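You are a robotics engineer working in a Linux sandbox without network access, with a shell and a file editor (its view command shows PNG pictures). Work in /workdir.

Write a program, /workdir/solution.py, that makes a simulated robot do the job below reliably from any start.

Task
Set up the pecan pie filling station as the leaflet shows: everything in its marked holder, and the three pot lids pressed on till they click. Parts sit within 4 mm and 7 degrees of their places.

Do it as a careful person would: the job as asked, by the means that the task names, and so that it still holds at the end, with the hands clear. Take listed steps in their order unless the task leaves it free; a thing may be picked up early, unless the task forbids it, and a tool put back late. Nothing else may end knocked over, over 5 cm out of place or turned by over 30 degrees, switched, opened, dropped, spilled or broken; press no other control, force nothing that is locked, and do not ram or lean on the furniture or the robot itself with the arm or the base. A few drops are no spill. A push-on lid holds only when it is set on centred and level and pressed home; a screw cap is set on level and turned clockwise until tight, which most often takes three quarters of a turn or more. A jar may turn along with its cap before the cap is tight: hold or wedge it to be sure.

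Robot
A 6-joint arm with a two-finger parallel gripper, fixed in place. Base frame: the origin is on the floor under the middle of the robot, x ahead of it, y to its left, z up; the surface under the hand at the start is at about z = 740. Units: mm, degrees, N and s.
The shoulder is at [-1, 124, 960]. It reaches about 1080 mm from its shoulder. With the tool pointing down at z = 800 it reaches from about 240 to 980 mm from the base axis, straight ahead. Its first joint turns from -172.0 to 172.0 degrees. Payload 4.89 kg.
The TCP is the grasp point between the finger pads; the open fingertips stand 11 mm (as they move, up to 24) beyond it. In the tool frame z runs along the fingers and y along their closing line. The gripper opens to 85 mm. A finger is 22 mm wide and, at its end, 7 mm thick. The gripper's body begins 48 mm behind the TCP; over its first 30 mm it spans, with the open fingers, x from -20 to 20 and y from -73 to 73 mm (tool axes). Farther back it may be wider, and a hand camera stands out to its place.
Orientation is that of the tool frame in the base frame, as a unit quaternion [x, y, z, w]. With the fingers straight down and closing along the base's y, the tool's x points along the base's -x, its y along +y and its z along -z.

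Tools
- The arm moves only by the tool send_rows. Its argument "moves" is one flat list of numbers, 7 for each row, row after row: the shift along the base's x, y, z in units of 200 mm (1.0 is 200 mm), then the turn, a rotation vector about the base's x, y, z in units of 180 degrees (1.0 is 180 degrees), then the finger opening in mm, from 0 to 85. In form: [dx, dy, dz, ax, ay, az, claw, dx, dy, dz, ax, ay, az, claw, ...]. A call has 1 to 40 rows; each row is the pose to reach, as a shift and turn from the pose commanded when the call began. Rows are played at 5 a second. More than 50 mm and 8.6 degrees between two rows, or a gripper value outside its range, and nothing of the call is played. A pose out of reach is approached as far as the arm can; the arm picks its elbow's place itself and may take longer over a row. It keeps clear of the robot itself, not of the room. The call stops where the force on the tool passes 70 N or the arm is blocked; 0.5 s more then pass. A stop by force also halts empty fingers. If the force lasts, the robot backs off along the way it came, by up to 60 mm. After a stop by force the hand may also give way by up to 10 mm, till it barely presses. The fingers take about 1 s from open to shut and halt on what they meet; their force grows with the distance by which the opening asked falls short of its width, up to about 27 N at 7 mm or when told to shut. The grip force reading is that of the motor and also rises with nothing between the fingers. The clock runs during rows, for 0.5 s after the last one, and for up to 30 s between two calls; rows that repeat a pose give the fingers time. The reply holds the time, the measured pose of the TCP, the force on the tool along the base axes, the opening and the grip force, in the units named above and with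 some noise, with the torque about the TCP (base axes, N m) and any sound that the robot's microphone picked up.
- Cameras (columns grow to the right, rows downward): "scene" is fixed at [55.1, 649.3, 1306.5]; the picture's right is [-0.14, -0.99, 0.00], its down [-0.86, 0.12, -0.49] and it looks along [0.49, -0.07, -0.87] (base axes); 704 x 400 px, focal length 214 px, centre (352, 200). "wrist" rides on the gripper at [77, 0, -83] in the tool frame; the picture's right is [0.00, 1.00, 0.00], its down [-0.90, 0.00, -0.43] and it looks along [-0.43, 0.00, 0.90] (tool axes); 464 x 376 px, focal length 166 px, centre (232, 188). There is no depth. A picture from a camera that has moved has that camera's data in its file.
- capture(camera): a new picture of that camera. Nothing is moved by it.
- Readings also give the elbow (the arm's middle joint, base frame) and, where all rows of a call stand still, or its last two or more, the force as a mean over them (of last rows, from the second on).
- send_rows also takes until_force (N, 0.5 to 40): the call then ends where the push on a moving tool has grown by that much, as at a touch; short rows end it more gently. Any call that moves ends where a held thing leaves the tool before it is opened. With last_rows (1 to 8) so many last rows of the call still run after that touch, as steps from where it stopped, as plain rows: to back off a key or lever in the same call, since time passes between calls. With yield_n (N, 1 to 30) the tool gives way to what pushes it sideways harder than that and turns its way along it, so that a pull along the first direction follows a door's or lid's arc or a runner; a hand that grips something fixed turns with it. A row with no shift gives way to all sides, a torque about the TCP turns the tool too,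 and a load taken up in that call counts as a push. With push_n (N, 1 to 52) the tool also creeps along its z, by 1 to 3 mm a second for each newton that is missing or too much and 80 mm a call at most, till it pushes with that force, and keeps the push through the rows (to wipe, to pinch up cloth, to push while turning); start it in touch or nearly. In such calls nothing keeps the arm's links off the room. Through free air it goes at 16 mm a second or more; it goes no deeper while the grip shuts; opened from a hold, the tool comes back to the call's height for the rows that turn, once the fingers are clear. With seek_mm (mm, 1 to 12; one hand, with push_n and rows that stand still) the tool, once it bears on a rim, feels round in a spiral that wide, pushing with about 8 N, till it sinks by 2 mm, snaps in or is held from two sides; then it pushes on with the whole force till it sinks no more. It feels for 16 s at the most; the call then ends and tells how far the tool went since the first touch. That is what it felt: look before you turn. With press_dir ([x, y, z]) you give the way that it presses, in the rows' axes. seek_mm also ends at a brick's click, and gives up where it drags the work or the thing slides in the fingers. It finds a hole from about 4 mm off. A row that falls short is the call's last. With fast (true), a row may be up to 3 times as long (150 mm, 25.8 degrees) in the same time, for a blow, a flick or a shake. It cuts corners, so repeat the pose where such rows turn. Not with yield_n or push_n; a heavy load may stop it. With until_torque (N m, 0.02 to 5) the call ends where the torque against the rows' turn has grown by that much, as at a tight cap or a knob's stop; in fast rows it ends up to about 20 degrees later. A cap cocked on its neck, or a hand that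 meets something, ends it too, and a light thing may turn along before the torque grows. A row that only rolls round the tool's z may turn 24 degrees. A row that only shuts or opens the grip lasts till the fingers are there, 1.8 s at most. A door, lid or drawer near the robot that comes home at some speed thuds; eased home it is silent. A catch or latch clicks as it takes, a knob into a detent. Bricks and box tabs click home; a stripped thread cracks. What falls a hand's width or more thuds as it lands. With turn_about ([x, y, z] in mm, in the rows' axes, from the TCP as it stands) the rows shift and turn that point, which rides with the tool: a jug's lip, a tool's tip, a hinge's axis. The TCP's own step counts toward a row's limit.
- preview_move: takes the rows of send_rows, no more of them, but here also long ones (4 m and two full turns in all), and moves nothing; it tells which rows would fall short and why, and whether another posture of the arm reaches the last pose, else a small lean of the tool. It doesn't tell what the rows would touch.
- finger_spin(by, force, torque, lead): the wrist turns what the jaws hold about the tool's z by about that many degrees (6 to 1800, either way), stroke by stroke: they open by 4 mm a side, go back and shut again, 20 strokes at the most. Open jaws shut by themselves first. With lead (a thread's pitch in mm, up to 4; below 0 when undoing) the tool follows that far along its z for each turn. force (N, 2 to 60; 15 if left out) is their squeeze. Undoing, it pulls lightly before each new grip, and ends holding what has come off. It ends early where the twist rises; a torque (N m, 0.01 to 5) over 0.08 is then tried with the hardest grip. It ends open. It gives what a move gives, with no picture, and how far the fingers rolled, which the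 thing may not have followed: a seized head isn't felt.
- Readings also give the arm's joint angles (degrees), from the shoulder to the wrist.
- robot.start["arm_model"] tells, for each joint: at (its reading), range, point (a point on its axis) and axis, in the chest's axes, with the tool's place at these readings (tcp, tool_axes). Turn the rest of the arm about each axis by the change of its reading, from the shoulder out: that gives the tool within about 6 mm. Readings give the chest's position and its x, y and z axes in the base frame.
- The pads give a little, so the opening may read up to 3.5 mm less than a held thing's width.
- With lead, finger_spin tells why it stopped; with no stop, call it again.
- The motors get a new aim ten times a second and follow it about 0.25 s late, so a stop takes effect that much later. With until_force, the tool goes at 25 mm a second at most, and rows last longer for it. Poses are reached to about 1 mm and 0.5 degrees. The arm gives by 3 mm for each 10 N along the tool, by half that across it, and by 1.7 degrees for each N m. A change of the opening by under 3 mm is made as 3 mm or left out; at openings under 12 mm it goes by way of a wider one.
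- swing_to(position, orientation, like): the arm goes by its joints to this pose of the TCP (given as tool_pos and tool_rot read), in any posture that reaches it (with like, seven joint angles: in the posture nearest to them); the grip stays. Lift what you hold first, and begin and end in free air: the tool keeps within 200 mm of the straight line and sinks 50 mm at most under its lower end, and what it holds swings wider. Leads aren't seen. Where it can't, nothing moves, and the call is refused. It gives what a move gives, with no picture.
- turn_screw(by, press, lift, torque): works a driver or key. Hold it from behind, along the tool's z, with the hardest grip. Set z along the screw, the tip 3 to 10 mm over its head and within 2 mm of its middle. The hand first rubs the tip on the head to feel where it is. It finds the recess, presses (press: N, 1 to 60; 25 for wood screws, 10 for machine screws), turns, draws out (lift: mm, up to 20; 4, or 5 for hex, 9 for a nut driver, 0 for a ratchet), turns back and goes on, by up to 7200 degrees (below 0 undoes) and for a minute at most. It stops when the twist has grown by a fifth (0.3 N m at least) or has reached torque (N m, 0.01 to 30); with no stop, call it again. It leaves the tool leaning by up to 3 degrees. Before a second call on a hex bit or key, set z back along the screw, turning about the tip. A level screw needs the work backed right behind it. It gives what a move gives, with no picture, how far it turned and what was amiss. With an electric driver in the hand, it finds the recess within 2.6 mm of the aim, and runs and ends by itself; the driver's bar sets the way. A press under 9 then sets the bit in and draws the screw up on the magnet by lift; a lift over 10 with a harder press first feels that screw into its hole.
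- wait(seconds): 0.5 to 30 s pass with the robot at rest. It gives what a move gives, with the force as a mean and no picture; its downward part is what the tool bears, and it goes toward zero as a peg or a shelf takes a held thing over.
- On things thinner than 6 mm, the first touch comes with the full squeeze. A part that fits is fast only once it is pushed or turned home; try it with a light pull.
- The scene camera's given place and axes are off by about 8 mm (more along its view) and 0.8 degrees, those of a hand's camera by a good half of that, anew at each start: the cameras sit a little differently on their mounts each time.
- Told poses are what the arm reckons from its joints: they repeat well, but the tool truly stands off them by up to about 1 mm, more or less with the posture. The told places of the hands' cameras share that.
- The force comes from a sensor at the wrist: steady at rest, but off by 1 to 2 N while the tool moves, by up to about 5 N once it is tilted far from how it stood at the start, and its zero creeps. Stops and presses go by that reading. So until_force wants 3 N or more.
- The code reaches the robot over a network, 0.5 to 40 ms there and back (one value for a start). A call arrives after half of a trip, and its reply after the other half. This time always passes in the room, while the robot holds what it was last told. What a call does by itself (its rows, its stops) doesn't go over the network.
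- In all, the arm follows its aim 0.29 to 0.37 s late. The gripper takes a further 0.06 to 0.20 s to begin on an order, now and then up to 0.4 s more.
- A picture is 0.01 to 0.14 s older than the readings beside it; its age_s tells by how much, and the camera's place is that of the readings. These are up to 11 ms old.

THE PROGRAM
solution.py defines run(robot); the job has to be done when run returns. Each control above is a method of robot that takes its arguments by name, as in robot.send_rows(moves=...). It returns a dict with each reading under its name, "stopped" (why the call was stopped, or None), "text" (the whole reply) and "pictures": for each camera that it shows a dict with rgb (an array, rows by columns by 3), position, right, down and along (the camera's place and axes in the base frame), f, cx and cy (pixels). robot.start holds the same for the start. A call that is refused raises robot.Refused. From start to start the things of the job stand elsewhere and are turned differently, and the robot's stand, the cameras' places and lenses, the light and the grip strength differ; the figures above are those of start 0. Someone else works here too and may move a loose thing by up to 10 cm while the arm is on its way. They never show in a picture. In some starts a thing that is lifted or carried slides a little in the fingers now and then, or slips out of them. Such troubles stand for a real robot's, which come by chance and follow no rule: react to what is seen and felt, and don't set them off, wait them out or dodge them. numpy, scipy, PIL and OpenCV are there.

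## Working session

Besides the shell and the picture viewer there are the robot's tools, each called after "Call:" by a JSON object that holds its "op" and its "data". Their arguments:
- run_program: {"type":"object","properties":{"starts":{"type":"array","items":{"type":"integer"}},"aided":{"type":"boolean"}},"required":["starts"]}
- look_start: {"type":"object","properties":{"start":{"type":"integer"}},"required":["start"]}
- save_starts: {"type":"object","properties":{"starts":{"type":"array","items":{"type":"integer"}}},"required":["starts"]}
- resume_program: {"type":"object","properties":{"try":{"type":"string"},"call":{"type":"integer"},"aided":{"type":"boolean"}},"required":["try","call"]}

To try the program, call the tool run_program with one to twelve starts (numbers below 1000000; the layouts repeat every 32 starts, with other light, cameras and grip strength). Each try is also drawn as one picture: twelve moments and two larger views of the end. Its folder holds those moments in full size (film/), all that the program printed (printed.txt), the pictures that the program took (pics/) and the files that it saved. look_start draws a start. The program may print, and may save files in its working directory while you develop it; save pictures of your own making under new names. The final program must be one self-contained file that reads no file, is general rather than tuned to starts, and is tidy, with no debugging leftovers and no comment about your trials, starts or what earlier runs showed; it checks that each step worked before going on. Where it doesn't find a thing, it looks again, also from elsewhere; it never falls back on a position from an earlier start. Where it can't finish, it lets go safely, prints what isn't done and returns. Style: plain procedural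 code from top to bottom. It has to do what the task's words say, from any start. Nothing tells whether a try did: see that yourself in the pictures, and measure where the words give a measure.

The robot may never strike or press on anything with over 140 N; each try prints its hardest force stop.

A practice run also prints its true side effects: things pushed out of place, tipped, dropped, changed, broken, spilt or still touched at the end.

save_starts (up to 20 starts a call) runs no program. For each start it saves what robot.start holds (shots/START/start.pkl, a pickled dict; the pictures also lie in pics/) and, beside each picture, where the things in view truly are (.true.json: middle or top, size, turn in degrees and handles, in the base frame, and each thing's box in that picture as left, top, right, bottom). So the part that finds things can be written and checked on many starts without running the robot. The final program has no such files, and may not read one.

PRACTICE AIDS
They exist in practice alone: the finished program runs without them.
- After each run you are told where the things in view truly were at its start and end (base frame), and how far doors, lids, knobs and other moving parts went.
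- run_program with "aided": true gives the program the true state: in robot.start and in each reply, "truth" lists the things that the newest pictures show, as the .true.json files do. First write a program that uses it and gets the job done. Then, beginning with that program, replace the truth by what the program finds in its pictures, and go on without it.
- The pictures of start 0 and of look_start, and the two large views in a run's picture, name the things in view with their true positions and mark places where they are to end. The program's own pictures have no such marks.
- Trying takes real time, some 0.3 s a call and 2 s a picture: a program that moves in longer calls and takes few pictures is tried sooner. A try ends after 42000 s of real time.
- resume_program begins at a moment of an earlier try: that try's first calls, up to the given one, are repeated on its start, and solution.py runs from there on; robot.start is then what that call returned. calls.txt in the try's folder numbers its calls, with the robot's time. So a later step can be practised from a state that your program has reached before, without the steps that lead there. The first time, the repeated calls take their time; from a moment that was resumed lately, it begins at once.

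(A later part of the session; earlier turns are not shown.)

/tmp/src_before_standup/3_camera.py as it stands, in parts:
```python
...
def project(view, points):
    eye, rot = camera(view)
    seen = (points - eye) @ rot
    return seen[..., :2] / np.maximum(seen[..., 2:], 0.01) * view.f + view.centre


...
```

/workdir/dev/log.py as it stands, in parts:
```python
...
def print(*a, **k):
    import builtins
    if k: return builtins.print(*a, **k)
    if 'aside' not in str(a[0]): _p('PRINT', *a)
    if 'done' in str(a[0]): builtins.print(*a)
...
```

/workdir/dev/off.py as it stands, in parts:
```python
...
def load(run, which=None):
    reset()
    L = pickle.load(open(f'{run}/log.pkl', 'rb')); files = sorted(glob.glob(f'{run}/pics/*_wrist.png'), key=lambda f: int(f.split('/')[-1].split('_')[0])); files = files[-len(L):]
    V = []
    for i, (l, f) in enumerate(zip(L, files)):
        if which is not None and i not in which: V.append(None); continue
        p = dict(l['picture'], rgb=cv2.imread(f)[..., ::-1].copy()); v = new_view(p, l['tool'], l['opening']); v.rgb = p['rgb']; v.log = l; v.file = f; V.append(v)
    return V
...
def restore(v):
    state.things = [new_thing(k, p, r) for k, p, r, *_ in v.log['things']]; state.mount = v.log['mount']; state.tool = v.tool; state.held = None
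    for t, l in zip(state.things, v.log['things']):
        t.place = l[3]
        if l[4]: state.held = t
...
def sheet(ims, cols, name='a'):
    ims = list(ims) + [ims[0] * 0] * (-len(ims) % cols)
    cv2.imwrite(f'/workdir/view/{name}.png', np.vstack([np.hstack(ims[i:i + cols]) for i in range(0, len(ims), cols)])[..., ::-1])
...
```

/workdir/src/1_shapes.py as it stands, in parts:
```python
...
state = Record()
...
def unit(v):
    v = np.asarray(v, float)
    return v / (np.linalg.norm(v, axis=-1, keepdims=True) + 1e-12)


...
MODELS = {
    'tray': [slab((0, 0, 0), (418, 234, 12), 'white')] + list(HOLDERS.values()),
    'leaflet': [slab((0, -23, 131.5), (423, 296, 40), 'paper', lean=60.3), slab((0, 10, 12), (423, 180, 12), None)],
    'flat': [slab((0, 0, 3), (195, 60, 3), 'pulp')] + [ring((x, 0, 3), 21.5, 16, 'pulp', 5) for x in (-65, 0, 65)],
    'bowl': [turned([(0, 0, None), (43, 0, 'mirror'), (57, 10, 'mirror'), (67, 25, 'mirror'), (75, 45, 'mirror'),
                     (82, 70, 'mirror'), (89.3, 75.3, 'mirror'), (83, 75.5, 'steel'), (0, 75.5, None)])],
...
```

```bash
cd /workdir && cat src/3_camera.py src/4_find.py
```

```text
# ---------------------------------------------------------------- the wrist camera

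def take_view():
    picture = state.robot.capture(camera='wrist')['pictures']['wrist']
    return new_view(picture, state.tool, state.reply['opening'])


def new_view(picture, tool, opening):
    """A picture with its camera's data, its colours for finding edges, and its tints against the table's wood."""
    rgb = picture['rgb'].astype(np.float32)
    logs = np.log(cv2.GaussianBlur(rgb, (0, 0), 0.6) + 12)
    tints = np.dstack([logs.mean(2), logs[..., 0] - logs[..., 1], logs[..., 2] - logs[..., 1]])
    wood = (np.abs(tints - [5.1, 0.2, -0.33]) < [0.6, 0.13, 0.2]).all(2)
    if wood.mean() > 0.03:
        state.wood = np.median(tints[wood], axis=0)
    frame = np.column_stack([picture[name] for name in ('right', 'down', 'along')])
    return Record(lab=cv2.cvtColor(rgb / 255, cv2.COLOR_RGB2Lab) * np.float32([0.45, 1, 1]),
                  tints=(tints - state.wood).astype(np.float32), maps={}, tool=tool, opening=opening,
                  pos=np.array(picture['position'], float), rot=Rotation.from_matrix(frame).as_matrix(),
                  f=picture['f'], centre=np.array([picture['cx'], picture['cy']]) - 0.5)


def camera(view):
    """Where the camera truly was: its told pose, corrected by the fitted mount."""
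    return (view.pos + view.rot @ state.mount[:3],
            view.rot @ Rotation.from_rotvec(np.radians(state.mount[3:])).as_matrix())


def project(view, points):
    eye, rot = camera(view)
    seen = (points - eye) @ rot
    return seen[..., :2] / np.maximum(seen[..., 2:], 0.01) * view.f + view.centre


def pixels(image, places):
    """The image's values at these places, which may lie between pixels; nothing outside it."""
    places = np.clip(places, -9, 9999).astype(np.float32)
    return cv2.remap(image, places[..., 0], places[..., 1], cv2.INTER_LINEAR)


def behind_hand(view, points, margin):
    pos, rot = view.tool
    eye = (camera(view)[0] - pos) @ rot
    rays = (points - pos) @ rot - eye
    hidden = np.zeros(len(points), bool)
    for low, high, _ in hand_boxes(view.opening)[:-2]:
        a, b = (np.array(low) - margin - eye) / (rays + 1e-9), (np.array(high) + margin - eye) / (rays + 1e-9)
        hidden |= np.maximum(np.minimum(a, b).max(1), 0) < np.minimum(np.maximum(a, b).min(1), 1)
    return hidden


def in_sight(view, points, thing, itself=None):
    """Which points of a thing the camera sees: in the picture, and behind neither the hand nor any thing."""
    places = project(view, points)
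    seen = (places > 4).all(1) & (places < 2 * view.centre - 4).all(1) & ~behind_hand(view, points, 1.5)
    steps = np.r_[np.arange(1.5, 40, 1.5), np.arange(40, 200, 6)]
    rays = camera(view)[0] - points[seen]
    along = points[seen, None] + np.minimum(steps, np.linalg.norm(rays, axis=1)[:, None])[..., None] * unit(rays)[:, None]
    rest = [one for one in others(thing, itself) if one is not state.held or np.allclose(view.tool[0], state.tool[0])]
    seen[seen] = (distance(along, [thing], 1).min(1) > -0.7) & (distance(along[:, 3:], rest, 1).min(1) > 0)
    return seen


def viewpoints(target, reach, yaw, slope, aside):
    """Poses that show a point so far aside of the picture's middle, the nearest to the wanted yaw and slope first."""
    options = []
    for swerve, steep, farther in product(range(-180, 180, 10 if reach < 100 else 20), (25, 35, 45, 55, 65, 77, 88),
                                          (1.0, 1.2, 1.6, 2.0)):
        rot = pointing_down(yaw + swerve, 64.5 + aside - steep)
        eye = target + reach * farther * (UP * np.sin(np.radians(steep))
                                          - heading(yaw + swerve) * np.cos(np.radians(steep)))
        cost = abs(swerve) / 30 + abs(steep - slope) / 10 + 5 * (farther - 1)
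        options.append((cost, eye - rot @ CAMERA, rot))
    return [option[1:] for option in sorted(options, key=lambda option: option[0])]


def look(target, reach, yaw, slope, lowest=TABLE + 40, subject=None, taken=()):
    """Takes a picture of a point from about that distance, direction and slope.

    Nothing may stand before the subject, and the direction is none of those of the views taken."""
    opening, room, aside = (20, 7, 22) if reach < 100 else (85, 16, 12.5)
    poses = [pose for pose in viewpoints(target, reach, yaw, slope, aside) if lowest < pose[0][2] < 1160
             and all(abs(pose[1][:, 1] @ view.tool[1][:, 1]) < 0.85 for view in taken)]
    if subject:
        eyes = np.array([pos + rot @ CAMERA for pos, rot in poses])
        sights = np.linspace(target + 30 * unit(eyes - target), eyes, 16)
        poses = [pose for pose, gap in zip(poses, distance(sights, others(subject), 20).min(0)) if gap > 10]
    if opening < state.opening:
        set_fingers(opening)
    for first in range(0, len(poses), 20):
        batch = poses[first:first + 20]
        for pose, gap in zip(batch, clearance(batch, opening, others())):
            way = route(pose) if gap > room else None
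            if way:
                move(way)
                set_fingers(opening)
                return take_view()
    raise Trouble('there is no place to look from')


# ---------------------------------------------------------------- fitting a model to the edges in pictures

FAINT = {None: 0.0, 'wire': 0.0, 'clear': 0.3, 'sugar': 0.3, 'pecans': 0.3, 'chocolate': 0.3}


def slab_outline(part, eye, step):
    """Rows of a point, the edge's direction and its weight, along the top face's sides that turn from the eye."""
    rows = []
    for across, along in ((0, 1), (1, 0)):
        for side in (-1, 1):
            middle, way = part.at + side * part.half[across] * part.rot[:, across], part.rot[:, along]
            if part.colour and side * unit(eye - middle) @ part.rot[:, across] < 0.1:
                rows += [np.r_[middle + run * way, way, 1] for run in np.arange(5 - part.half[along],
                                                                                part.half[along] - 5, 2 * step)]
    return rows


def round_outline(part, eye, step):
    """Such rows for a round part: where its surface turns from the eye, and where it changes colour."""
    eye = eye - part.at
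    away, side = np.hypot(*eye[:2]) + 1e-6, np.arctan2(eye[1], eye[0])
    r, z = part.profile.T
    dr, dz = np.diff(r), np.diff(z)
    offset = r[:-1] * dz + dr * (eye[2] - z[:-1])
    weights = [FAINT.get(colour, 1.0) for colour in part.colours]
    rows = []
    for i, colour in enumerate(part.colours):
        if weights[i] and abs(offset[i]) < abs(dz[i]) * away:
            count = int(np.hypot(dr[i], dz[i]) / step) + 1
            angles = side + np.repeat([-1, 1], count) * np.arccos(offset[i] / dz[i] / away)
            points = on_profile(part, i + np.tile(np.arange(count) + 0.5, 2) / count, angles)
            ways = unit(np.column_stack([dr[i] * np.cos(angles), dr[i] * np.sin(angles), np.full(2 * count, dz[i])]))
            rows.append(np.column_stack([points, ways, np.full(2 * count, weights[i])]))
        if r[i] > 1 and max(weights[i - 1], weights[i]):
            angles = np.arange(0, 2 * np.pi, step / r[i])
            before, after = (dz[k] * away * np.cos(angles) > offset[k] for k in (i - 1, i))
            angles = side + angles[(before != after) | (before & (colour != part.colours[i - 1]))]
            rows.append(np.column_stack([on_profile(part, np.full(len(angles), i), angles), -np.sin(angles),
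                                         np.cos(angles), 0 * angles, 0 * angles + max(weights[i - 1], weights[i])]))
    return rows


def outline(thing, view, itself=None):
    """The points where a thing should show an edge, the edges' normals in the picture, and their weights."""
    eye = (camera(view)[0] - thing.pos) @ thing.rot
    rows = [np.zeros((0, 7))]
    for part in MODELS[thing.kind]:
        step = 2 * np.linalg.norm(eye - part.middle) / view.f
        rows += (slab_outline if part.profile is None else round_outline)(part, eye, step)
    rows = np.vstack(rows)
    sideways = np.linalg.norm(np.cross(rows[:, 3:6], unit(rows[:, :3] - eye)), axis=1)
    points = thing.pos + rows[:, :3] @ thing.rot.T
    keep = in_sight(view, points, thing, itself) & (sideways > 0.2)
    points, ways = points[keep], rows[keep, 3:6] @ thing.rot.T
    normals = unit(project(view, points + 0.1 * ways) - project(view, points)) @ [[0, 1], [-1, 0]]
    return points, normals, (rows[:, 6] * sideways)[keep]


def edge_offsets(view, places, normals, width):
    """How far along each normal the strongest edge lies, and whether there is one."""
    steps = np.arange(-width - 1, width + 1.01, 0.25)
    across = places[:, None] + steps[:, None] * normals[:, None]
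    values = sum(pixels(view.lab, across + k * (normals @ [[0, 1], [-1, 0]])[:, None]) for k in (-1, 0, 1)) / 3
    strength = 4 * np.linalg.norm(gaussian_filter1d(values, 2.2, axis=1, order=1), axis=2)
    peaks = (strength[:, 4:-4] >= strength[:, 3:-5]) & (strength[:, 4:-4] > strength[:, 5:-3])
    merit = peaks * strength[:, 4:-4] * (1 - 0.5 * (steps[4:-4] / width) ** 2)
    rows, best = np.arange(len(places)), merit.argmax(1) + 4
    a, b, c = (strength[rows, best + k] for k in (-1, 0, 1))
    return steps[best] + np.clip((a - c) / (2 * (a - 2 * b + c) - 1e-9), -1, 1) / 4, merit.max(1) > 1.3


def fit(thing, views, freedom, widths=(4, 2.5, 1.5, 1.5), frame=np.eye(3), pivot=None, mount=(0, 0), itself=None):
    """Moves a thing, and if asked the camera's mount, till its outline lies on the edges in the views.

    Freedom is how far it may be expected to shift along and turn about the frame's axes. Returns the share of the
    outline that found an edge, and the length of outline in sight."""
    spread = np.r_[freedom, np.repeat(mount, 3)].astype(float)
    gone = np.zeros(12)
    for width in widths:
        centre = middle_of(thing) if pivot is None else pivot
        slopes, offsets, weights, total = [np.zeros((0, 12))], [[]], [[]], 1e-6
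        for view in views:
            points, normals, weight = outline(thing, view, itself)
            if len(points) < 6:
                continue
            places = project(view, points)
            offset, found = edge_offsets(view, places, normals, width)
            eye, rot = camera(view)
            pull = np.column_stack([normals * view.f, -(normals * (places - view.centre)).sum(1)]) @ rot.T
            depth = (points - eye) @ rot[:, 2]
            coarse = np.maximum(1, 0.8 * view.f / depth)
            pull /= (depth * coarse)[:, None]
            slopes.append(np.hstack([pull @ frame, np.radians(np.cross(points - centre, pull)) @ frame,
                                     -pull @ view.rot, -np.radians(np.cross(points - eye, pull)) @ rot]))
            offsets.append(offset / coarse)
            weights.append(weight * found)
            total += weight.sum()
        slopes, offsets, weights = np.vstack(slopes) * spread, np.concatenate(offsets), np.concatenate(weights)
        change = np.zeros(12)
        for scale in (width, width / 2, width / 3, width / 4, width / 4):
            trust = weights / (1 + ((offsets - slopes @ change) / scale) ** 2)
            change = np.linalg.solve(slopes.T @ (slopes * trust[:, None]) + np.eye(12), slopes.T @ (trust * offsets) - gone)
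        gone += change
        left = np.abs(offsets - slopes @ change)
        share, error = weights[left < 0.7].sum() / total, weights @ np.minimum(left, 0.7) / (weights.sum() + 1e-6)
        change *= spread
        spin = Rotation.from_rotvec(frame @ np.radians(change[3:6])).as_matrix()
        thing.pos, thing.rot = centre + spin @ (thing.pos - centre) + frame @ change[:3], spin @ thing.rot
        state.mount = state.mount + change[6:]
    return share, total, error


# ---------------------------------------------------------------- finding a model by its colours

# Log brightness, red against green and blue against green, each relative to the wood; then how far they may stray.
COLOURS = {'wood': (0.0, 0.0, 0.0, 0.55, 0.07, 0.12), 'plain': (0.05, -0.01, 0.0, 0.5, 0.08, 0.1),
           'white': (0.3, -0.16, 0.22, 0.35, 0.08, 0.11),
           'paper': (0.1, -0.13, 0.19, 0.35, 0.07, 0.09), 'pulp': (-0.08, -0.125, 0.19, 0.35, 0.06, 0.08),
           'steel': (-0.1, -0.17, 0.28, 0.6, 0.07, 0.09), 'wire': (-0.15, -0.05, 0.08, 0.5, 0.08, 0.12),
           'collar': (-0.2, -0.12, 0.2, 0.55, 0.09, 0.13),
           'grey': (-0.45, -0.15, 0.25, 0.4, 0.07, 0.1), 'black': (-1.05, -0.11, 0.22, 0.65, 0.11, 0.14),
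           'red': (-0.3, 0.62, 0.17, 0.5, 0.28, 0.18), 'orange': (-0.65, 0.34, -0.15, 0.45, 0.16, 0.22),
           'yellow': (-0.5, 0.07, -0.7, 0.5, 0.15, 0.4), 'green': (-0.7, -0.42, -0.07, 0.5, 0.22, 0.22),
           'blue': (-0.7, -0.33, 0.58, 0.5, 0.19, 0.22), 'brown': (-1.0, 0.0, 0.15, 0.5, 0.1, 0.12),
           'shell': (-0.15, 0.16, -0.12, 0.45, 0.09, 0.14), 'amber': (-0.55, 0.33, -0.33, 0.5, 0.16, 0.22),
           'syrup': (-1.0, 0.07, 0.04, 0.5, 0.13, 0.2), 'cream': (0.0, -0.02, 0.04, 0.35, 0.11, 0.17),
           'cap': (0.3, -0.16, 0.22, 0.35, 0.09, 0.12), 'sugar': (0.0, 0.05, -0.12, 0.25, 0.07, 0.1),
           'pecans': (-0.7, 0.3, 0.0, 0.45, 0.17, 0.18), 'chocolate': (-0.95, 0.07, 0.18, 0.5, 0.13, 0.15)}
SUNLIT = {'wood': [(0.27, -0.1, 0.05, 0.2, 0.1, 0.12), (0.45, -0.19, 0.22, 0.12, 0.08, 0.15)],
          'shell': [(0.12, 0.09, -0.1, 0.15, 0.07, 0.12)], 'red': [(0.0, 0.36, 0.22, 0.3, 0.17, 0.13)]}

# For each kind: its telling colour, the step of the search, and the tilts at which it can rest.
SEARCH = {'tray': ('white', 14, (0,)), 'leaflet': ('paper', 20, (0,)), 'flat': ('pulp', 10, (0,)),
          'bowl': ('steel', 12, (0,)), 'egg': ('shell', 8, (98, 0)), 'whisk': ('black', 7, (86,)),
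          'syrup': ('cap', 7, (0, 90)), 'bourbon': ('black', 7, (0, 90)), 'lid': ('red', 8, (0,)),
          'sugar': ('yellow', 8, (0, 90)), 'pecans': ('green', 8, (0, 90)), 'chocolate': ('blue', 8, (0, 90))}


def colour_map(view, colour):
    """How much each pixel looks like a colour, and beside that whether the hand leaves it free."""
    if not view.maps:
        eye, rot = camera(view)
        height, width = view.tints.shape[:2]
        grid = np.stack(np.meshgrid(np.arange(1.5, width, 4), np.arange(1.5, height, 4)), -1)
        rays = np.dstack([(grid - view.centre) / view.f, np.ones(grid.shape[:2])]).reshape(-1, 3) @ rot.T
        free = ~behind_hand(view, eye + 400 * rays, 3).reshape(grid.shape[:2])
        view.maps['free'] = cv2.resize(np.float32(free), (width, height))
    if colour not in view.maps:
        shades = np.float32([COLOURS[colour]] + SUNLIT.get(colour, []))
        stray = np.min([(((view.tints - shade[:3]) / shade[3:]) ** 2).sum(2) for shade in shades], axis=0)
        view.maps[colour] = np.uint8(255 * np.dstack([view.maps['free'] / (1 + stray ** 2), view.maps['free']]))
    return view.maps[colour]


def patches(thing):
    """For each colour, points of a thing that have it, with their normals; 'wood' is the table round it."""
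    found = {}
    for part in MODELS[thing.kind]:
        if part.profile is None:
            if not part.colour:
                continue
            grid = np.array([(x, y, 0) for x in (-0.94, -0.5, 0, 0.5, 0.94) for y in (-0.9, -0.3, 0.3, 0.9)])
            points = part.at + grid * part.half @ part.rot.T
            found.setdefault(part.colour, []).append(np.hstack([points, np.tile(part.rot[:, 2], (len(grid), 1))]))
            continue
        for i, (colour, (dr, dz)) in enumerate(zip(part.colours, np.diff(part.profile, axis=0))):
            if colour in COLOURS and np.hypot(dr, dz) > (2 if thing.kind == 'egg' else 3.5):
                count = 4 if thing.kind == 'egg' else 6 if thing.kind in FIXTURES else 24 if thing.kind == 'bowl' else 12
                angles = 2 * np.pi * (np.arange(count) + i / 2) / count
                normals = unit(np.column_stack([dz * np.cos(angles), dz * np.sin(angles), np.full(count, -dr)]))
                inset = min(0.3, 4 / np.hypot(dr, dz))
                points = on_profile(part, i + np.resize([inset, 1 - inset, inset, 0.5], count), angles)
                found.setdefault(colour, []).append(np.hstack([points, normals]))
    found = {colour: np.vstack(rows) for colour, rows in found.items()}
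    found = {colour: (thing.pos + rows[:, :3] @ thing.rot.T, rows[:, 3:] @ thing.rot.T) for colour, rows in found.items()}
    fixture = thing.kind in FIXTURES
    body = np.vstack([points for points, _ in found.values()]) if fixture else skin(thing)
    low, high = body.min(0) - (26 if fixture else 14), body.max(0) + (26 if fixture else 14)
    ways = np.array([heading(angle) for angle in range(0, 360, 15 if fixture else 30)])
    edge = np.clip(1.6 * ways, -1, 1) if fixture or tilt_of(thing) > 1 else ways
    found['wood'] = (low + high + edge * (high - low)) / 2 * [1, 1, 0] + TABLE * UP, unit(UP + ways * min(1, (body[:, 2].max() - TABLE) / 80) ** 2)
    return {colour: (points[normals[:, 2] > -0.4], normals[normals[:, 2] > -0.4])
            for colour, (points, normals) in found.items()}


def colour_share(colour, points, normals, views):
    """For each row of points, how much of what the views see of them has the colour."""
    sums = np.tile([0.002, 0.03], (len(points), 1)) * points.shape[1]
    for view in views:
        facing = np.einsum('ijk,ijk->ij', normals, unit(camera(view)[0] - points))
        values = pixels(colour_map(view, colour), project(view, points))
        sums += np.einsum('ij,ijk->ik', np.maximum(facing - 0.1, 0) / 255, values)
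    return sums[:, 0] / sums[:, 1]


def colour_scores(groups, spots, views):
    """How well the views bear out the patches when they are put at each spot (x, y, yaw)."""
    if not 0 < len(spots) <= 2000:
        return np.hstack([[]] + [colour_scores(groups, spots[i:i + 2000], views) for i in range(0, len(spots), 2000)])
    cos, sin = np.cos(np.radians(spots[:, 2:])), np.sin(np.radians(spots[:, 2:]))
    shares = {}
    for colour, pair in groups.items():
        points, normals = (np.dstack([cos * v[:, 0] - sin * v[:, 1], sin * v[:, 0] + cos * v[:, 1], 0 * cos + v[:, 2]])
                           for v in pair)
        points[..., :2] += spots[:, None, :2]
        shares[colour] = colour_share(colour, points, normals, views)
    wood = 0.25 + 0.75 * shares.pop('wood', 1.0)
    return wood * np.exp(np.log(0.03 + np.array(list(shares.values()))).mean(0))


def find_table(views):
    """The outline of the table top, from where the views show wood at its height."""
    lines = np.arange(-1300.0, 1300, 10)
    grid = np.stack(np.meshgrid(lines, lines, [TABLE]), -1)
    wood = np.array([colour_share('plain', row, 0 * row + UP, views) for row in grid]) > 0.4
    wood = cv2.morphologyEx(np.uint8(wood), cv2.MORPH_OPEN, np.ones((3, 3)))
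    _, labels, sizes, _ = cv2.connectedComponentsWithStats(cv2.dilate(wood, np.ones((7, 7))))
    if len(sizes) < 2:
        return None
    top = (labels == 1 + sizes[1:, 4].argmax()) & (wood > 0)
    corners = cv2.boxPoints(cv2.minAreaRect(np.float32(grid[top][:, 0, :2])))
    corners = cv2.convexHull(corners)[:, 0].astype(float)
    for _, i in product(range(40), range(len(corners))):
        # Sunlight bleaches the wood, so each side moves on out as long as such wood lies beyond it.
        side = corners[[i - 1, i]] + 10 * unit(corners[i - 1] - corners[i - 2])
        strip = np.c_[np.linspace(*side, 60), np.full(60, TABLE)][None]
        if colour_share('wood', strip, 0 * strip + UP, views)[0] > 0.4:
            corners[[i - 1, i]] = side
    return corners


def inside_table(points):
    """How far points lie within the table's outline."""
    sides = unit(np.roll(state.table, -1, axis=0) - state.table)
    offsets = points[..., None, :2] - state.table
    return (sides[:, 0] * offsets[..., 1] - sides[:, 1] * offsets[..., 0]).min(-1)


def on_table(points):
    """How likely it is that a thing rests at these points, going by the table's edge."""
    return np.clip(0.65 + inside_table(points) / 60, 0, 1)


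def guesses(kind, tilt, floor, views, around, radius):
    """Yields poses of a kind that rests at this tilt and height, the likeliest by colour first, with their scores."""
    key, step, _ = SEARCH[kind]
    model = new_thing(kind, UP * floor, turn([0, 1, 0], tilt))
    if kind not in FIXTURES:
        model.pos[2] += floor - skin(model)[:, 2].min()
    symmetric = tilt == 0 and kind not in FIXTURES
    model.pos[:2] -= patches(model)[key][0].mean(0)[:2] * (not symmetric)
    groups = patches(model)
    rough = {colour: groups[colour] for colour in (key, 'wood')} if kind in FIXTURES else groups

    lines = np.arange(-radius, radius + 1, step)
    spots = np.stack(np.meshgrid(around[0] + lines, around[1] + lines, [0]), -1).reshape(-1, 3)
    spots = spots[(np.hypot(*(spots[:, :2] - around[:2]).T) <= radius) & (inside_table(spots) > -25)]
    spots = spots[distance(spots + (floor + 6) * UP, [one for one in state.things if one.kind != 'flat'], 1) > 0]
    core = np.array([heading(angle) for angle in range(0, 360, 90)]) * (30 if kind in FIXTURES else step)
    core = {key: groups[key] if symmetric else (core + groups[key][0][:, 2].mean() * UP, 0 * core + UP)}
    spots = spots[colour_scores(core, spots, views) > 0.13]
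    spots = np.vstack([spots + [0, 0, yaw] for yaw in range(0, 360, 360 if symmetric else 45 if kind == 'egg' else 15)])
    scores = colour_scores(rough, spots, views) * on_table(spots)

    fine = np.stack(np.meshgrid(range(-2, 3), range(-2, 3), [0] if symmetric else range(-2, 3)), -1).reshape(-1, 3)
    rounds = [(rough, 0.4, 4), (groups, 0.35, 1.5), (groups, 0.12, 0.6)]
    while scores.max(initial=0) > 0.1:
        spot, score = spots[scores.argmax()], scores.max()
        alike = (np.abs(wrap(spots[:, 2] - spot[2])) < 100) | (kind in ('egg', 'flat'))
        scores[(np.hypot(*(spots - spot)[:, :2].T) < 4 * step) & alike] = 0
        for used, along, round_ in rounds:
            near = spot + fine * [along * step, along * step, round_]
            spot = near[colour_scores(used, near, views).argmax()]
        spin = turn(UP, spot[2])
        yield score, new_thing(kind, spin @ model.pos + [spot[0], spot[1], 0], spin @ model.rot)


def best_fit(thing, trials, views, freedom, widths):
    """Fits a thing from several starting poses and keeps the best."""
    results = [fit(trial, views, freedom, widths, itself=thing) for trial in trials]
    best = np.argmax([share - error for share, _, error in results])
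    thing.pos, thing.rot = trials[best].pos, trials[best].rot
    return results[best]


def settle(thing, views, widths=(4, 3, 2, 1.5, 1.5)):
    """Fits a thing that rests on the table; an egg may stand in the flat or lie and point any way."""
    yaw, middle = bearing(thing.rot[:, 2]), middle_of(thing)
    if thing.kind == 'egg':
        standing = [(0, 0), (0, 180)] if middle[2] > TABLE + 25 else []
        rots = [turn(UP, yaw + angle) @ turn([0, 1, 0], tilt)
                for angle, tilt in [(angle, 98) for angle in range(0, 360, 60)] + standing]
        trials = [new_thing('egg', middle - rot @ MODELS['egg'][0].middle, rot) for rot in rots]
        return best_fit(thing, trials, views, [4, 4, 2.5, 12, 12, 20], widths)
    result = fit(thing, views, [5, 5, 0, 0, 0, 5 if tilt_of(thing) > 1 or thing.kind in FIXTURES else 0], widths)
    if tilt_of(thing) < 45 or result[0] < 0.4:
        return result
    trials = [new_thing(thing.kind, thing.pos + slide * heading(yaw), thing.rot) for slide in range(-18, 19, 6)]
    return best_fit(thing, trials, views, [5, 5, 1, 1, 1, 5], widths)


def search(kind, views, around, radius, count=1, fallen=False):
    """Up to so many things of a kind that the views show and that are not known yet, the surest first."""
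    tilts = SEARCH[kind][2] if fallen or kind == 'egg' else SEARCH[kind][2][:1]
    floors = (TRAY_TOP,) if kind == 'tray' else (TABLE, TRAY_TOP + 6) if fallen else (TABLE,)
    found, rated = [], []
    for tilt, floor in product(tilts, floors):
        floor += 3.5 * (kind == 'egg' and tilt == 0)
        for score, thing in islice(guesses(kind, tilt, floor, views, around, radius), 60):
            if len(found) == count and found[-1].merit > 1.1 * score:
                break
            if overlaps(thing, state.things):
                continue
            share, length, error = settle(thing, views)
            if floor > TRAY_TOP and kind != 'egg':
                share, length, error = fit(thing, views, [5, 5, 5, 8, 8, 8])
            colour = colour_scores(patches(thing), np.zeros((1, 3)), views)[0]
            thing.merit = colour ** 0.5 * share * (1.2 - error) * min(1, length / 30) * on_table(middle_of(thing))
            rated.append(thing)
            found = []
            for one in sorted(rated, key=lambda one: -one.merit):
                if one.merit > 0.15 and len(found) < count and not overlaps(one, state.things + found):
                    found.append(one)
    return found


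def overlaps(thing, things):
    """Whether a thing would lie deep inside any of these."""
    if thing.kind in FIXTURES:
        points = patches(thing)[SEARCH[thing.kind][0]][0]
        return distance(points, [one for one in things if one.kind in FIXTURES], 20).min() < 8
    return distance(np.vstack([skin(thing), middle_of(thing)]), things, 1).min() < -7
```

```bash
cd /workdir && cat dev/t.py dev/off.py dev/eg4.py dev/res.py dev/ed.py dev/leaf.py; ls view pics | head -50; ls runs/027_start13 runs/027_start13/film
```

```text
"""short digest of traces: t.py runs..."""
import sys,re
for r in sys.argv[1:]:
    L=open(r+'/trace.txt').read().split('\n'); print('=====',r, L[-2][:12])
    for i,l in enumerate(L):
        if ('!!' in l and "None ['heard: snap']" not in l) or 'PRINT' in l or ' search ' in l or 'find_again' in l or ('False' in l and 'try_step' not in l and 'sits_well egg' not in l) or 'touched' in l: print(l[:200])
        elif ' in hand ' in l:
            n=[float(x) for x in re.findall(r'-?\d+\.\d*',l.split('in hand')[1].split('width')[0])]
            if n[0]<.5 or max(map(abs,n[1:4]))>5 or max(map(abs,n[4:7]))>3: print(l[:200])
    e=[]
    for i,l in enumerate(L):
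        m=re.search(r'sits_well egg (\d) (\w+)',l)
        if m:
            q=re.search(r'tilt ([\d.]+) az.*?(?:tilt (\d+)\])?\s*(\(.*)?$',L[i-1])
            if q: e.append(f"{m[1]}:{q[1]}({q[2]}){'' if m[2]=='False' else '*'}")
    print('eggs',' '.join(e))
"""offline helpers"""
import glob, pickle, sys, os, json, time
os.environ['OMP_NUM_THREADS'] = '1'
exec(''.join(open(f).read() for f in sorted(glob.glob('/workdir/src/*.py'))))
np.set_printoptions(suppress=True, linewidth=200, precision=2)
NAMES = dict(tray='tray', leaflet='leaflet', flat='egg flat', bowl='bowl', egg='brown egg', syrup='syrup', bourbon='bourbon', sugar='sugar', pecans='pecan pot', chocolate='chocolate', lid='lid', whisk='whisk')
def reset():
    state.clicks = 0; state.attempt = 0; state.lost = None; state.shunned = []; state.robot = Record(preview_move=lambda moves: dict(text=''))
    state.hands, state.things, state.held, state.opening, state.mount, state.wood = {}, [], None, 85, np.zeros(6), np.array([5.1, .2, -.33])
def load(run, which=None):
    reset()
    L = pickle.load(open(f'{run}/log.pkl', 'rb')); files = sorted(glob.glob(f'{run}/pics/*_wrist.png'), key=lambda f: int(f.split('/')[-1].split('_')[0])); files = files[-len(L):]
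    V = []
    for i, (l, f) in enumerate(zip(L, files)):
        if which is not None and i not in which: V.append(None); continue
        p = dict(l['picture'], rgb=cv2.imread(f)[..., ::-1].copy()); v = new_view(p, l['tool'], l['opening']); v.rgb = p['rgb']; v.log = l; v.file = f; V.append(v)
    return V
def truth0(run):
    s = int(run.rstrip('/').split('start')[1]) % 32
    T = json.load(open(f'/workdir/shots/{s}/pics/000_scene.true.json'))['things'] + json.load(open(f'/workdir/shots/{s}/pics/000_wrist.true.json'))['things']
    for l in pickle.load(open(f'{run}/log.pkl', 'rb'))[:7]: T += l['truth'] or []
    out = []
    for t in T:
        if not any(t['name'] == o['name'] and np.linalg.norm(np.subtract(t['centre'], o['centre'])) < 25 for o in out): out.append(t)
    return out
def restore(v):
    state.things = [new_thing(k, p, r) for k, p, r, *_ in v.log['things']]; state.mount = v.log['mount']; state.tool = v.tool; state.held = None
    for t, l in zip(state.things, v.log['things']):
        t.place = l[3]
        if l[4]: state.held = t
def draw(v, things, s=2, crop=None):
    im = cv2.resize(v.rgb, None, fx=s, fy=s, interpolation=cv2.INTER_CUBIC)
    for t in things:
        for u in project(v, outline(t, v)[0]): cv2.circle(im, tuple(np.round((u + .5) * s - .5).astype(int)), 1, (0, 255, 255), -1)
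    if crop is not None:
        c = (project(v, middle_of(things[0])) + .5) * s; im = cv2.warpAffine(im, np.array([[1, 0, round(crop / 2 - c[0])], [0, 1, round(crop / 2 - c[1])]], float), (crop, crop))
    return im
def sheet(ims, cols, name='a'):
    ims = list(ims) + [ims[0] * 0] * (-len(ims) % cols)
    cv2.imwrite(f'/workdir/view/{name}.png', np.vstack([np.hstack(ims[i:i + cols]) for i in range(0, len(ims), cols)])[..., ::-1])
def load_old(run):
    reset(); V = []
    for tag, r in pickle.load(open(run + '/log.pkl', 'rb')):
        p = r['pictures'].get('wrist')
        if p is None: continue
        v = new_view(p, (np.array(r['tool_pos']), Rotation.from_quat(r['tool_rot']).as_matrix()), r['opening']); v.rgb = p['rgb']; v.tag = tag; v.truth = r['truth']; V.append(v)
    state.mount = np.load('/workdir/dev/tray2.npy')[:6]
    return V
def nearest(V, t, n):
    s = [(np.linalg.norm(camera(v)[0] - middle_of(t)), i) for i, v in enumerate(V) if (np.abs(project(v, middle_of(t)) - [232, 130]) < [190, 100]).all()]
    return [V[i] for _, i in sorted(s)[:n]]
def resume(run, i):
    V = load(run, [i]); v = V[i]; restore(v); state.tray = state.things[0]; state.table = v.log['table']; state.aim = v.tool; state.opening = v.opening; state.reply = dict(opening=v.opening)
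    if state.held: t = state.held; state.width = v.opening; state.in_hand = (t.pos - v.tool[0]) @ v.tool[1], v.tool[1].T @ t.rot
    return v
def show(pose):
    a = posture(*pose); return f"{pose[0].round()} tilt {between(pose[1][:,2],-UP):.0f} toward {wrap(bearing(pose[1][:,2])-outward(pose[0])):.0f} yaw {wrap(yaw_of(pose[1])-outward(pose[0])):.0f} roll {a and round(a.roll)}"
exec(open('/workdir/dev/off.py').read())
for run in sys.argv[1:]:
    L=pickle.load(open(run+'/log.pkl','rb')); reset(); last={}; print(run)
    tr=L[-1]['things'][0]; seats={p:tr[1]+tr[2]@HOLDERS[p].at for p in ('egg 1','egg 2','egg 3')}
    began=False; prev=''
    for i,l in enumerate(L):
        held=[t[0] for t in l['things'] if t[4]]; n=sum(bool(t[3]) for t in l['things'])
        began=began or held==['syrup']
        row=[]
        for x in l['truth'] or []:
            k='tray' if 'tray' in x['name'] else next((p for p,s in seats.items() if 'brown egg' in x['name'] and np.hypot(*(x['centre']-s)[:2])<6),None)
            if k:
                val=(x['tilt'],x['yaw'],tuple(x['centre']))
                if k in last and val!=last[k] and began: row.append(f"{k}: tilt {last[k][0]}->{val[0]} yaw{val[1]-last[k][1]:+.0f} d{(np.array(val[2])-last[k][2]).round(1).tolist()}")
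                last[k]=val
        if row: print(f"  v{i} t{l['time']:.0f} placed {n} {l['tag'][:12]} {held}",'; '.join(row))
        if held==['whisk']: break
"""res.py run view_index step_index [extra.py] -> solution.py that resumes with the state as logged at that view"""
import sys, pickle, base64, glob
run, i, step = sys.argv[1], int(sys.argv[2]), int(sys.argv[3])
L = pickle.load(open(run + '/log.pkl', 'rb')); l = L[i]; nxt = L[min(i + 1, len(L) - 1)]
things = nxt['things'] if not any(t[4] for t in nxt['things']) and not any(t[4] for t in l['things']) else l['things']
blob = base64.b64encode(pickle.dumps(dict(things=[(k, p.tolist(), r.tolist(), pl, h) for k, p, r, pl, h in things], mount=l['mount'].tolist(), table=l['table'].tolist(), opening=l['opening']))).decode()
src = ''.join(open(f).read() for f in sorted(glob.glob('/workdir/src/*.py'))) + open('/workdir/dev/log.py').read()
src += f'''
import base64 as _b
_S = _pk.loads(_b.b64decode("{blob}"))
STEPS = STEPS[{step}:]
def take_stock():
    state.mount, state.table = np.array(_S['mount']), np.array(_S['table'])
    state.opening = _S['opening']
    for k, p, r, pl, h in _S['things']:
        t = new_thing(k, p, r); t.place = pl; state.things.append(t)
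        if k == 'tray': state.tray = t
        if h:
            state.held, state.width, state.opening = t, _S['opening'], (37.5 if k == 'egg' else 0)
            state.in_hand = (t.pos - state.tool[0]) @ state.tool[1], state.tool[1].T @ t.rot
    return True
'''
for f in sys.argv[4:]: src += open(f).read()
open('/workdir/solution.py', 'w').write(src); print('resume call', [int(r.split()[0]) for r in open(run + '/calls.txt') if 'capture' in r][i] - 1, l['time'])
def sub(f, a, b, n=1):
    f='/workdir/'+f; s=open(f).read(); assert s.count(a)>=1, (f,a); assert n!=1 or s.count(a)==1, (f,a,s.count(a)); open(f,'w').write(s.replace(a,b))
def fun(f, name, new):
    """replace a whole top-level function"""
    import re
    f='/workdir/'+f; s=open(f).read(); m=re.search(r'^def '+name+r'\(.*?(?=^\S|\Z)(?<!^)|^def '+name+r'\(.*?\n(?=\n\n\S)|^def '+name+r'\(.*\Z', s, re.S|re.M) if 0 else None
    i=s.index('\ndef '+name+'(')+1; m=re.search(r'\n\n+(?=\S)', s[i:]); j=i+m.start() if m else len(s.rstrip('\n'))
    open(f,'w').write(s[:i]+new.strip('\n')+s[j:])
from side import *
# leaflet face corners by edge fit
x=np.array([883,-144,-84,-96.5,2,40,265,210.])
def pts(x,s,t):
    a=np.radians(x[2]); X=np.array([np.cos(a),np.sin(a),0]); Y=np.array([-X[1],X[0],0])
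    return np.array([x[0],x[1],740])+(s*x[7])[:,None]*X+(x[3]+t*(x[5]-x[3]))[:,None]*Y+(x[4]+t*(x[6]-x[4]))[:,None]*np.array([0,0,1])
k=np.linspace(.03,.97,30); o=k*0
s=np.r_[2*k-1,2*k-1,o-1,o+1]; t=np.r_[o,o+1,k,k]; ds=np.r_[o+.01,o+.01,o,o]; dt=.01-ds
VV=[V[i] for i in(0,1,2,3,10,11,12,15,28,30)]
for w in(10,8,6,4,3,2,2):
    M=[]
    for p in VV:
        uv,z=proj(p,pts(x,s,t),cal); tt=proj(p,pts(x,s+ds,t+dt),cal)[0]-uv; tt/=np.linalg.norm(tt,axis=1)[:,None]; ok,m,n=edge(p,np.clip(uv,-99,999),tt,w,(.3,1,1)); M.append((ok&(z>0),m,n))
    def f(y):
        z=x.copy(); z[1:]=y; return np.concatenate([((proj(p,pts(z,s,t),cal)[0]-m)*n).sum(1)[ok] for p,(ok,m,n) in zip(VV,M)])
    r=least_squares(f,x[1:],loss='cauchy',f_scale=w/4); x[1:]=r.x; print(x.round(1),np.median(abs(r.fun)))
ims=[]
for p in VV[:8]:
    im=p['rgb'].copy()
    for u in proj(p,pts(x,s,t),cal)[0]:
        if abs(u).max()<999: cv2.circle(im,tuple(u.round().astype(int)),1,(255,0,255),-1)
    ims.append(im)
cv2.imwrite('view/a.png',np.hstack(ims[:1]+ims[4:7])[...,::-1])
pics:

view:
a.png
b.png
c.png
mont0.png
mont1.png
mont2.png
mont3.png
runs/027_start13:
calls.txt
film
film.png
log.pkl
pics
printed.txt
solution.py
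trace.txt

runs/027_start13/film:
00_0s.png
01_54s.png
02_99s.png
03_145s.png
04_204s.png
05_290s.png
06_360s.png
07_506s.png
08_696s.png
09_860s.png
10_1013s.png
11_1134s.png
```

```bash
cd /workdir && python3 dev/eg4.py runs/027_* 2>&1 | cut -c1-220; cat runs/027_start13/printed.txt | head -50
```

```text
runs/027_start13
  v78 t611 placed 5 look<look_cl [] egg 1: tilt 3->4 yaw-1 d[0.0, 0.0, 0.0]
  v103 t847 placed 11 grasp<g [] egg 1: tilt 4->4 yaw+0 d[1.0, 1.0, 0.0]
runs/027_start14
  v87 t697 placed 10 grasp<g [] egg 3: tilt 5->6 yaw+0 d[0.0, 0.0, 0.0]
  v89 t734 placed 11 grasp<g [] egg 1: tilt 4->5 yaw+0 d[0.0, 0.0, 0.0]
runs/027_start16
  v82 t644 placed 11 grasp<g [] egg 3: tilt 6->8 yaw+0 d[2.0, -1.0, 0.0]
runs/027_start17
runs/027_start18
runs/027_start21
runs/027_start22
  v86 t729 placed 12 look<look_cl [] egg 3: tilt 6->7 yaw+0 d[1.0, 0.0, 0.0]
runs/027_start23
done
```

View /workdir/runs/027_start13/film.png

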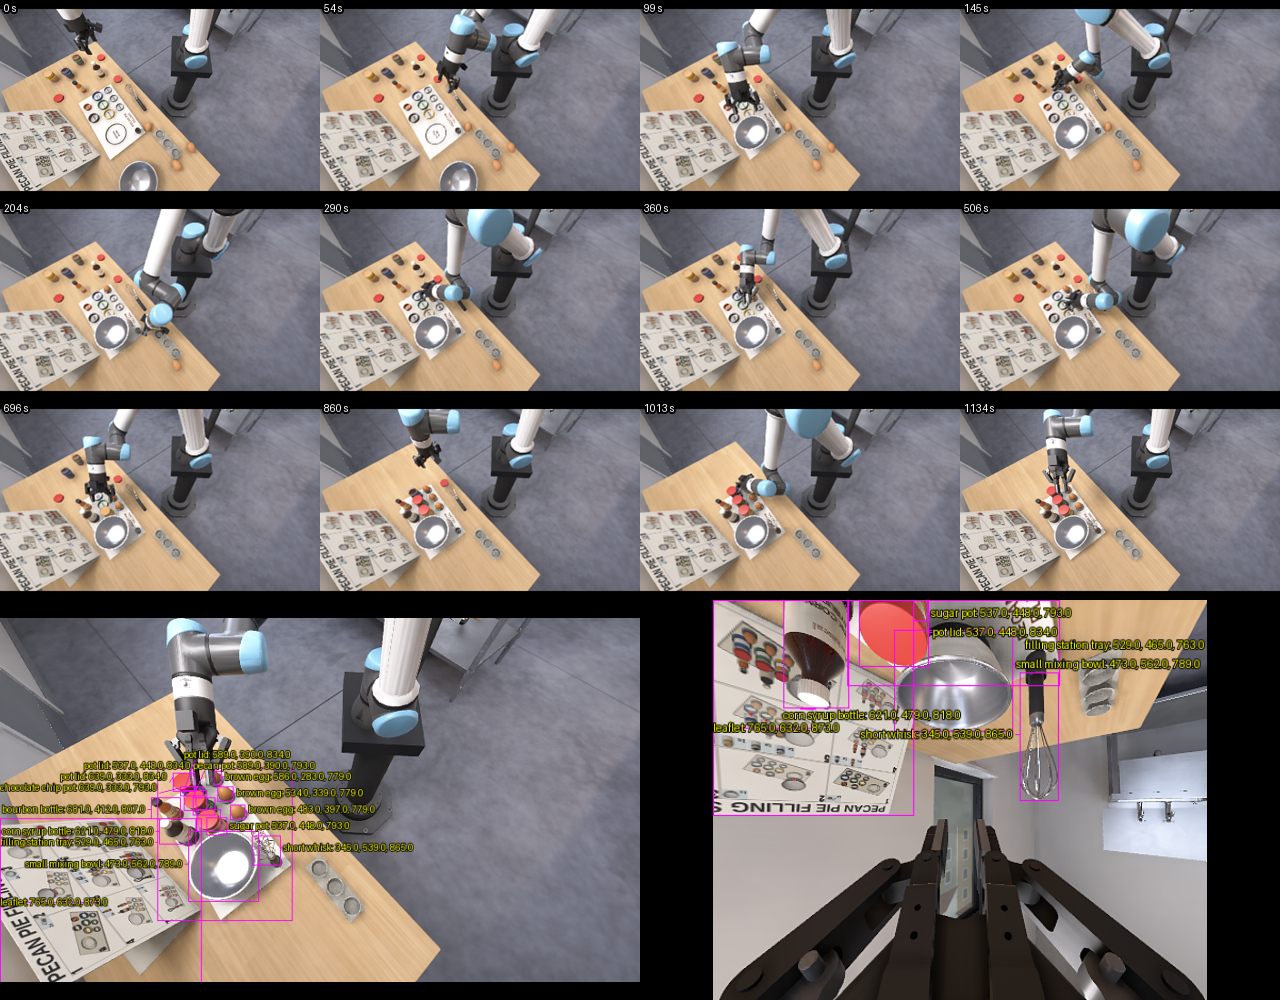

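```bash
cd /workdir && cat > /tmp/lf.py <<'E'
exec(open('/workdir/dev/off.py').read())
best=[]
for run in sorted(glob.glob('/workdir/runs/027_*')):
    L=pickle.load(open(run+'/log.pkl','rb'))
    lf=[t for t in L[-1]['things'] if t[0]=='leaflet'][0]
    part=MODELS['leaflet'][0]
    c=lf[1]+lf[2]@part.at; n=lf[2]@part.rot[:,2]
    for i,l in enumerate(L):
        p=l['picture']; d=c-np.array(p['position']); 
        cosv=unit(d)@np.array(p['along']); face=-unit(d)@n
        if cosv>0.8 and face>0.5: best.append((np.linalg.norm(d)/face,run,i))
best.sort(); print(best[:6])
ims=[]
for _,run,i in best[:2]:
    v=load(run,[i])[i]; restore(v); lf=[t for t in state.things if t.kind=='leaflet'][0]; part=MODELS['leaflet'][0]
    u,w=np.meshgrid(np.linspace(-1,1,1000),np.linspace(1,-1,700))
    P=part.at+u[...,None]*part.half[0]*part.rot[:,0]+w[...,None]*part.half[1]*part.rot[:,1]
    q=project(v,lf.pos+P@lf.rot.T).astype(np.float32)
    ims.append(cv2.remap(v.rgb,q[...,0],q[...,1],cv2.INTER_CUBIC))
sheet(ims,1)
E
python3 /tmp/lf.py
```

```text
[(np.float64(333.612756055993), '/workdir/runs/027_start17', 74), (np.float64(343.8991691975993), '/workdir/runs/027_start18', 80), (np.float64(345.3504545198062), '/workdir/runs/027_start23', 87), (np.float64(364.47374440136787), '/workdir/runs/027_start16', 60), (np.float64(368.21660747223615), '/workdir/runs/027_start13', 78), (np.float64(368.4698887625865), '/workdir/runs/027_start13', 79)]
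```

View /workdir/view/a.png

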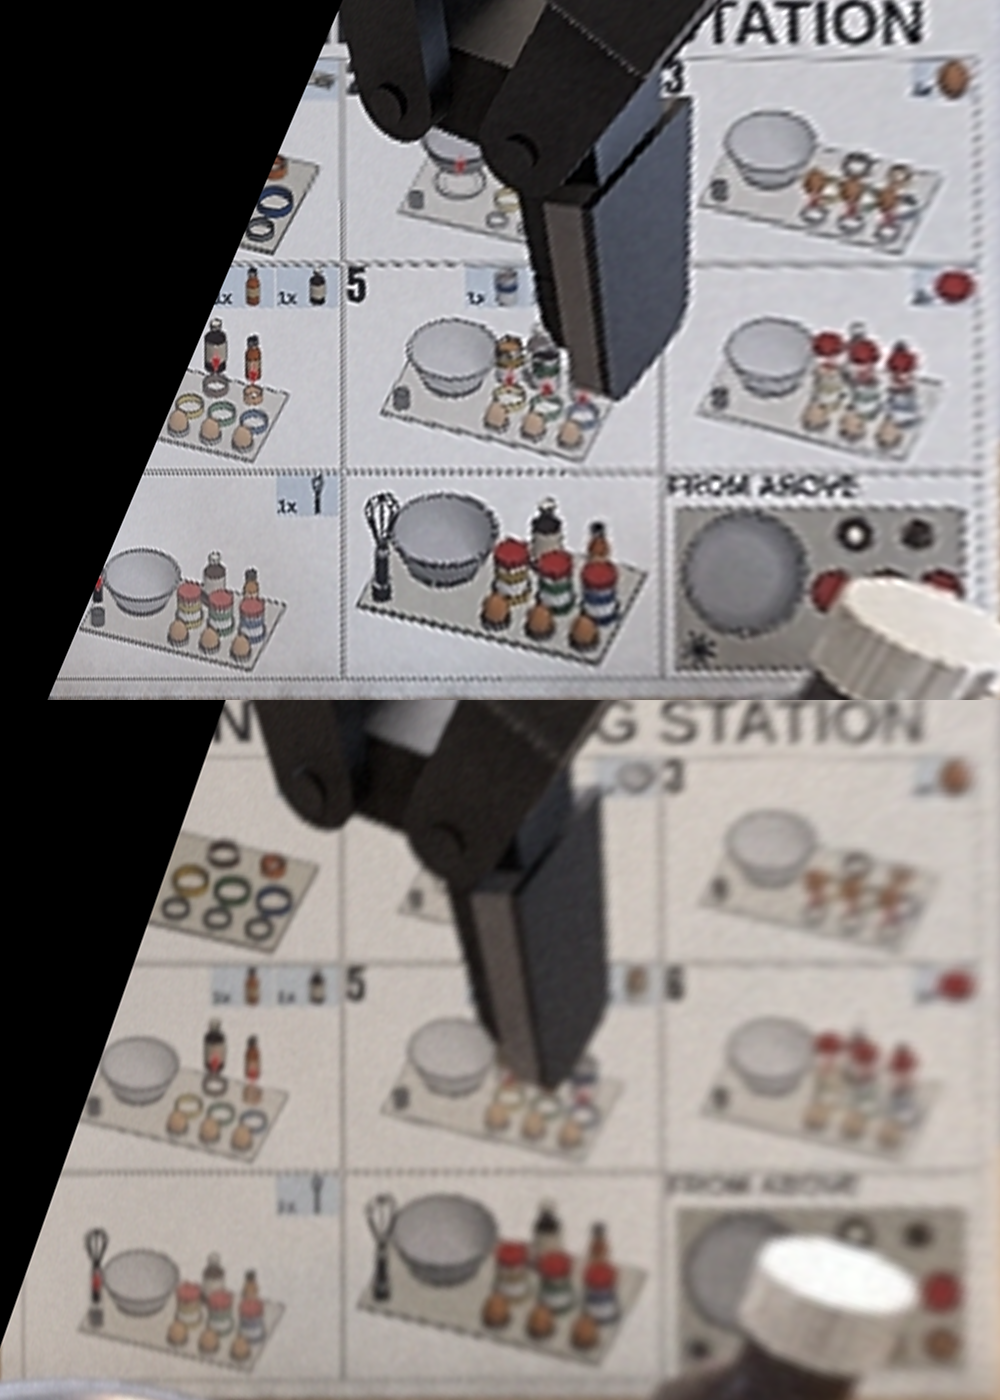

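```bash
cd /workdir && grep -n -E "snap|press_lid|lid" runs/027_start16/trace.txt | cut -c1-200 | head -40; sed -n 1,5p runs/027_start16/calls.txt | cut -c1-250; grep -h "snap" runs/027_*/trace.txt | cut -c1-150
```

```text
106: 571.5 c300 v78 still_there lid True [0.91, 107.36, 0.39] [true-me [-0.3  0.1  0. ] tilt 0] 
107: 577.5 c303 v78 grasp lid True score 56 beta 0 tilt 0 open 73 width 58.9 grip 29.7 
111: 600.0 c317 !! None ['heard: snap'] [370.8 466.6 864.3] [-2.7, -3.2, 19.1] 24.3
112: 602.0 c319 v79 press_lid True 
113: 602.0 c319 v79 try_step sugar lid True ----------------- 
114: 607.5 c322 v80 still_there lid True [0.97, 107.35, 0.39] [true-me [ 0.3 -1.1  0. ] tilt 0] 
115: 613.4 c325 v80 grasp lid True score 57 beta 0 tilt 0 open 73 width 57.6 grip 30.5 
119: 635.9 c339 !! None ['heard: snap'] [415.5 403.3 864.3] [-2.9, -0.7, 22.1] 20.8
120: 638.5 c341 v81 press_lid True 
121: 638.5 c341 v81 try_step pecans lid True ----------------- 
122: 643.7 c344 v82 still_there lid True [0.99, 108.39, 0.36] [true-me [ 0.5 -0.5  0. ] tilt 0] 
123: 649.0 c347 v82 grasp lid True score 58 beta 0 tilt 0 open 73 width 58.9 grip 30.4 
127: 670.8 c361 !! None ['heard: snap'] [461.8 340.9 864.1] [-0.5, -0.8, 21.1] 24.3
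128: 672.9 c363 v83 press_lid True 
129: 672.9 c363 v83 try_step chocolate lid True ----------------- 
1 1.2 s send_rows
2 1.3 s preview_move
3 3.1 s send_rows
4 3.1 s capture
5 8.7 s preview_move
 801.9 c419 !! None ['heard: snap'] [536.3 448.6 864.8] [-3.8, 0.6, 19.8] 24.3
 839.4 c441 !! None ['heard: snap'] [588.1 390.6 864.6] [-2.5, 1.0, 19.6] 24.3
 891.4 c474 !! None ['heard: snap'] [638.9 333.3 864.7] [-0.9, -0.3, 17.4] 23.5
 687.5 c358 !! None ['heard: snap'] [487.1 445.  864.4] [-2.0, -0.1, 25.7] 22.6
 727.2 c381 !! None ['heard: snap'] [541.3 390.1 864.6] [-2.5, -0.5, 25.3] 25.0
 764.1 c404 !! None ['heard: snap'] [596.1 335.4 864.5] [-2.6, -0.5, 24.1] 24.6
 600.0 c317 !! None ['heard: snap'] [370.8 466.6 864.3] [-2.7, -3.2, 19.1] 24.3
 635.9 c339 !! None ['heard: snap'] [415.5 403.3 864.3] [-2.9, -0.7, 22.1] 20.8
 670.8 c361 !! None ['heard: snap'] [461.8 340.9 864.1] [-0.5, -0.8, 21.1] 24.3
 765.9 c401 !! None ['heard: snap'] [501.4 402.5 864.4] [-2.7, -0.9, 18.4] 24.1
 802.1 c423 !! None ['heard: snap'] [558.7 349.  864.7] [-4.5, -1.3, 20.5] 24.5
 838.4 c445 !! None ['heard: snap'] [615.1 297.9 864.6] [-5.3, -0.2, 20.4] 24.8
 802.7 c418 !! None ['heard: snap'] [481.3 469.1 864.8] [-2.4, -1.8, 19.7] 22.4
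 837.0 c439 !! None ['heard: snap'] [531.5 409.7 864.8] [-2.1, 1.0, 13.0] 24.8
 871.8 c461 !! None ['heard: snap'] [580.2 350.  864.7] [-3.0, 0.2, 19.7] 24.8
 862.0 c435 !! None ['heard: snap'] [629.5  32.2 865.1] [-1.5, 0.2, 17.6] 24.4
 901.3 c458 !! None ['heard: snap'] [631.4 -45.1 865.3] [-2.4, 0.6, 22.8] 21.6
 938.6 c480 !! None ['heard: snap'] [ 631.  -122.   865.2] [-2.5, 0.7, 21.9] 24.0
 650.3 c344 !! None ['heard: snap'] [481.9 425.6 865.2] [-3.3, -1.3, 20.9] 20.9
 685.1 c366 !! None ['heard: snap'] [533.6 369.9 864.8] [-3.5, -1.3, 22.1] 24.8
 722.1 c389 !! None ['heard: snap'] [585.4 312.8 865.1] [-7.3, -1.1, 25.4] 21.6
 857.5 c432 !! None ['heard: snap'] [414.6 472.3 864.6] [-2.1, 0.6, 15.1] 24.1
 895.7 c454 !! None ['heard: snap'] [471.6 421.1 864.5] [-2.9, -1.6, 21.7] 24.8
 933.6 c475 !! None ['heard: snap'] [528.9 370.3 864.7] [-1.8, -0.8, 16.7] 24.5
```

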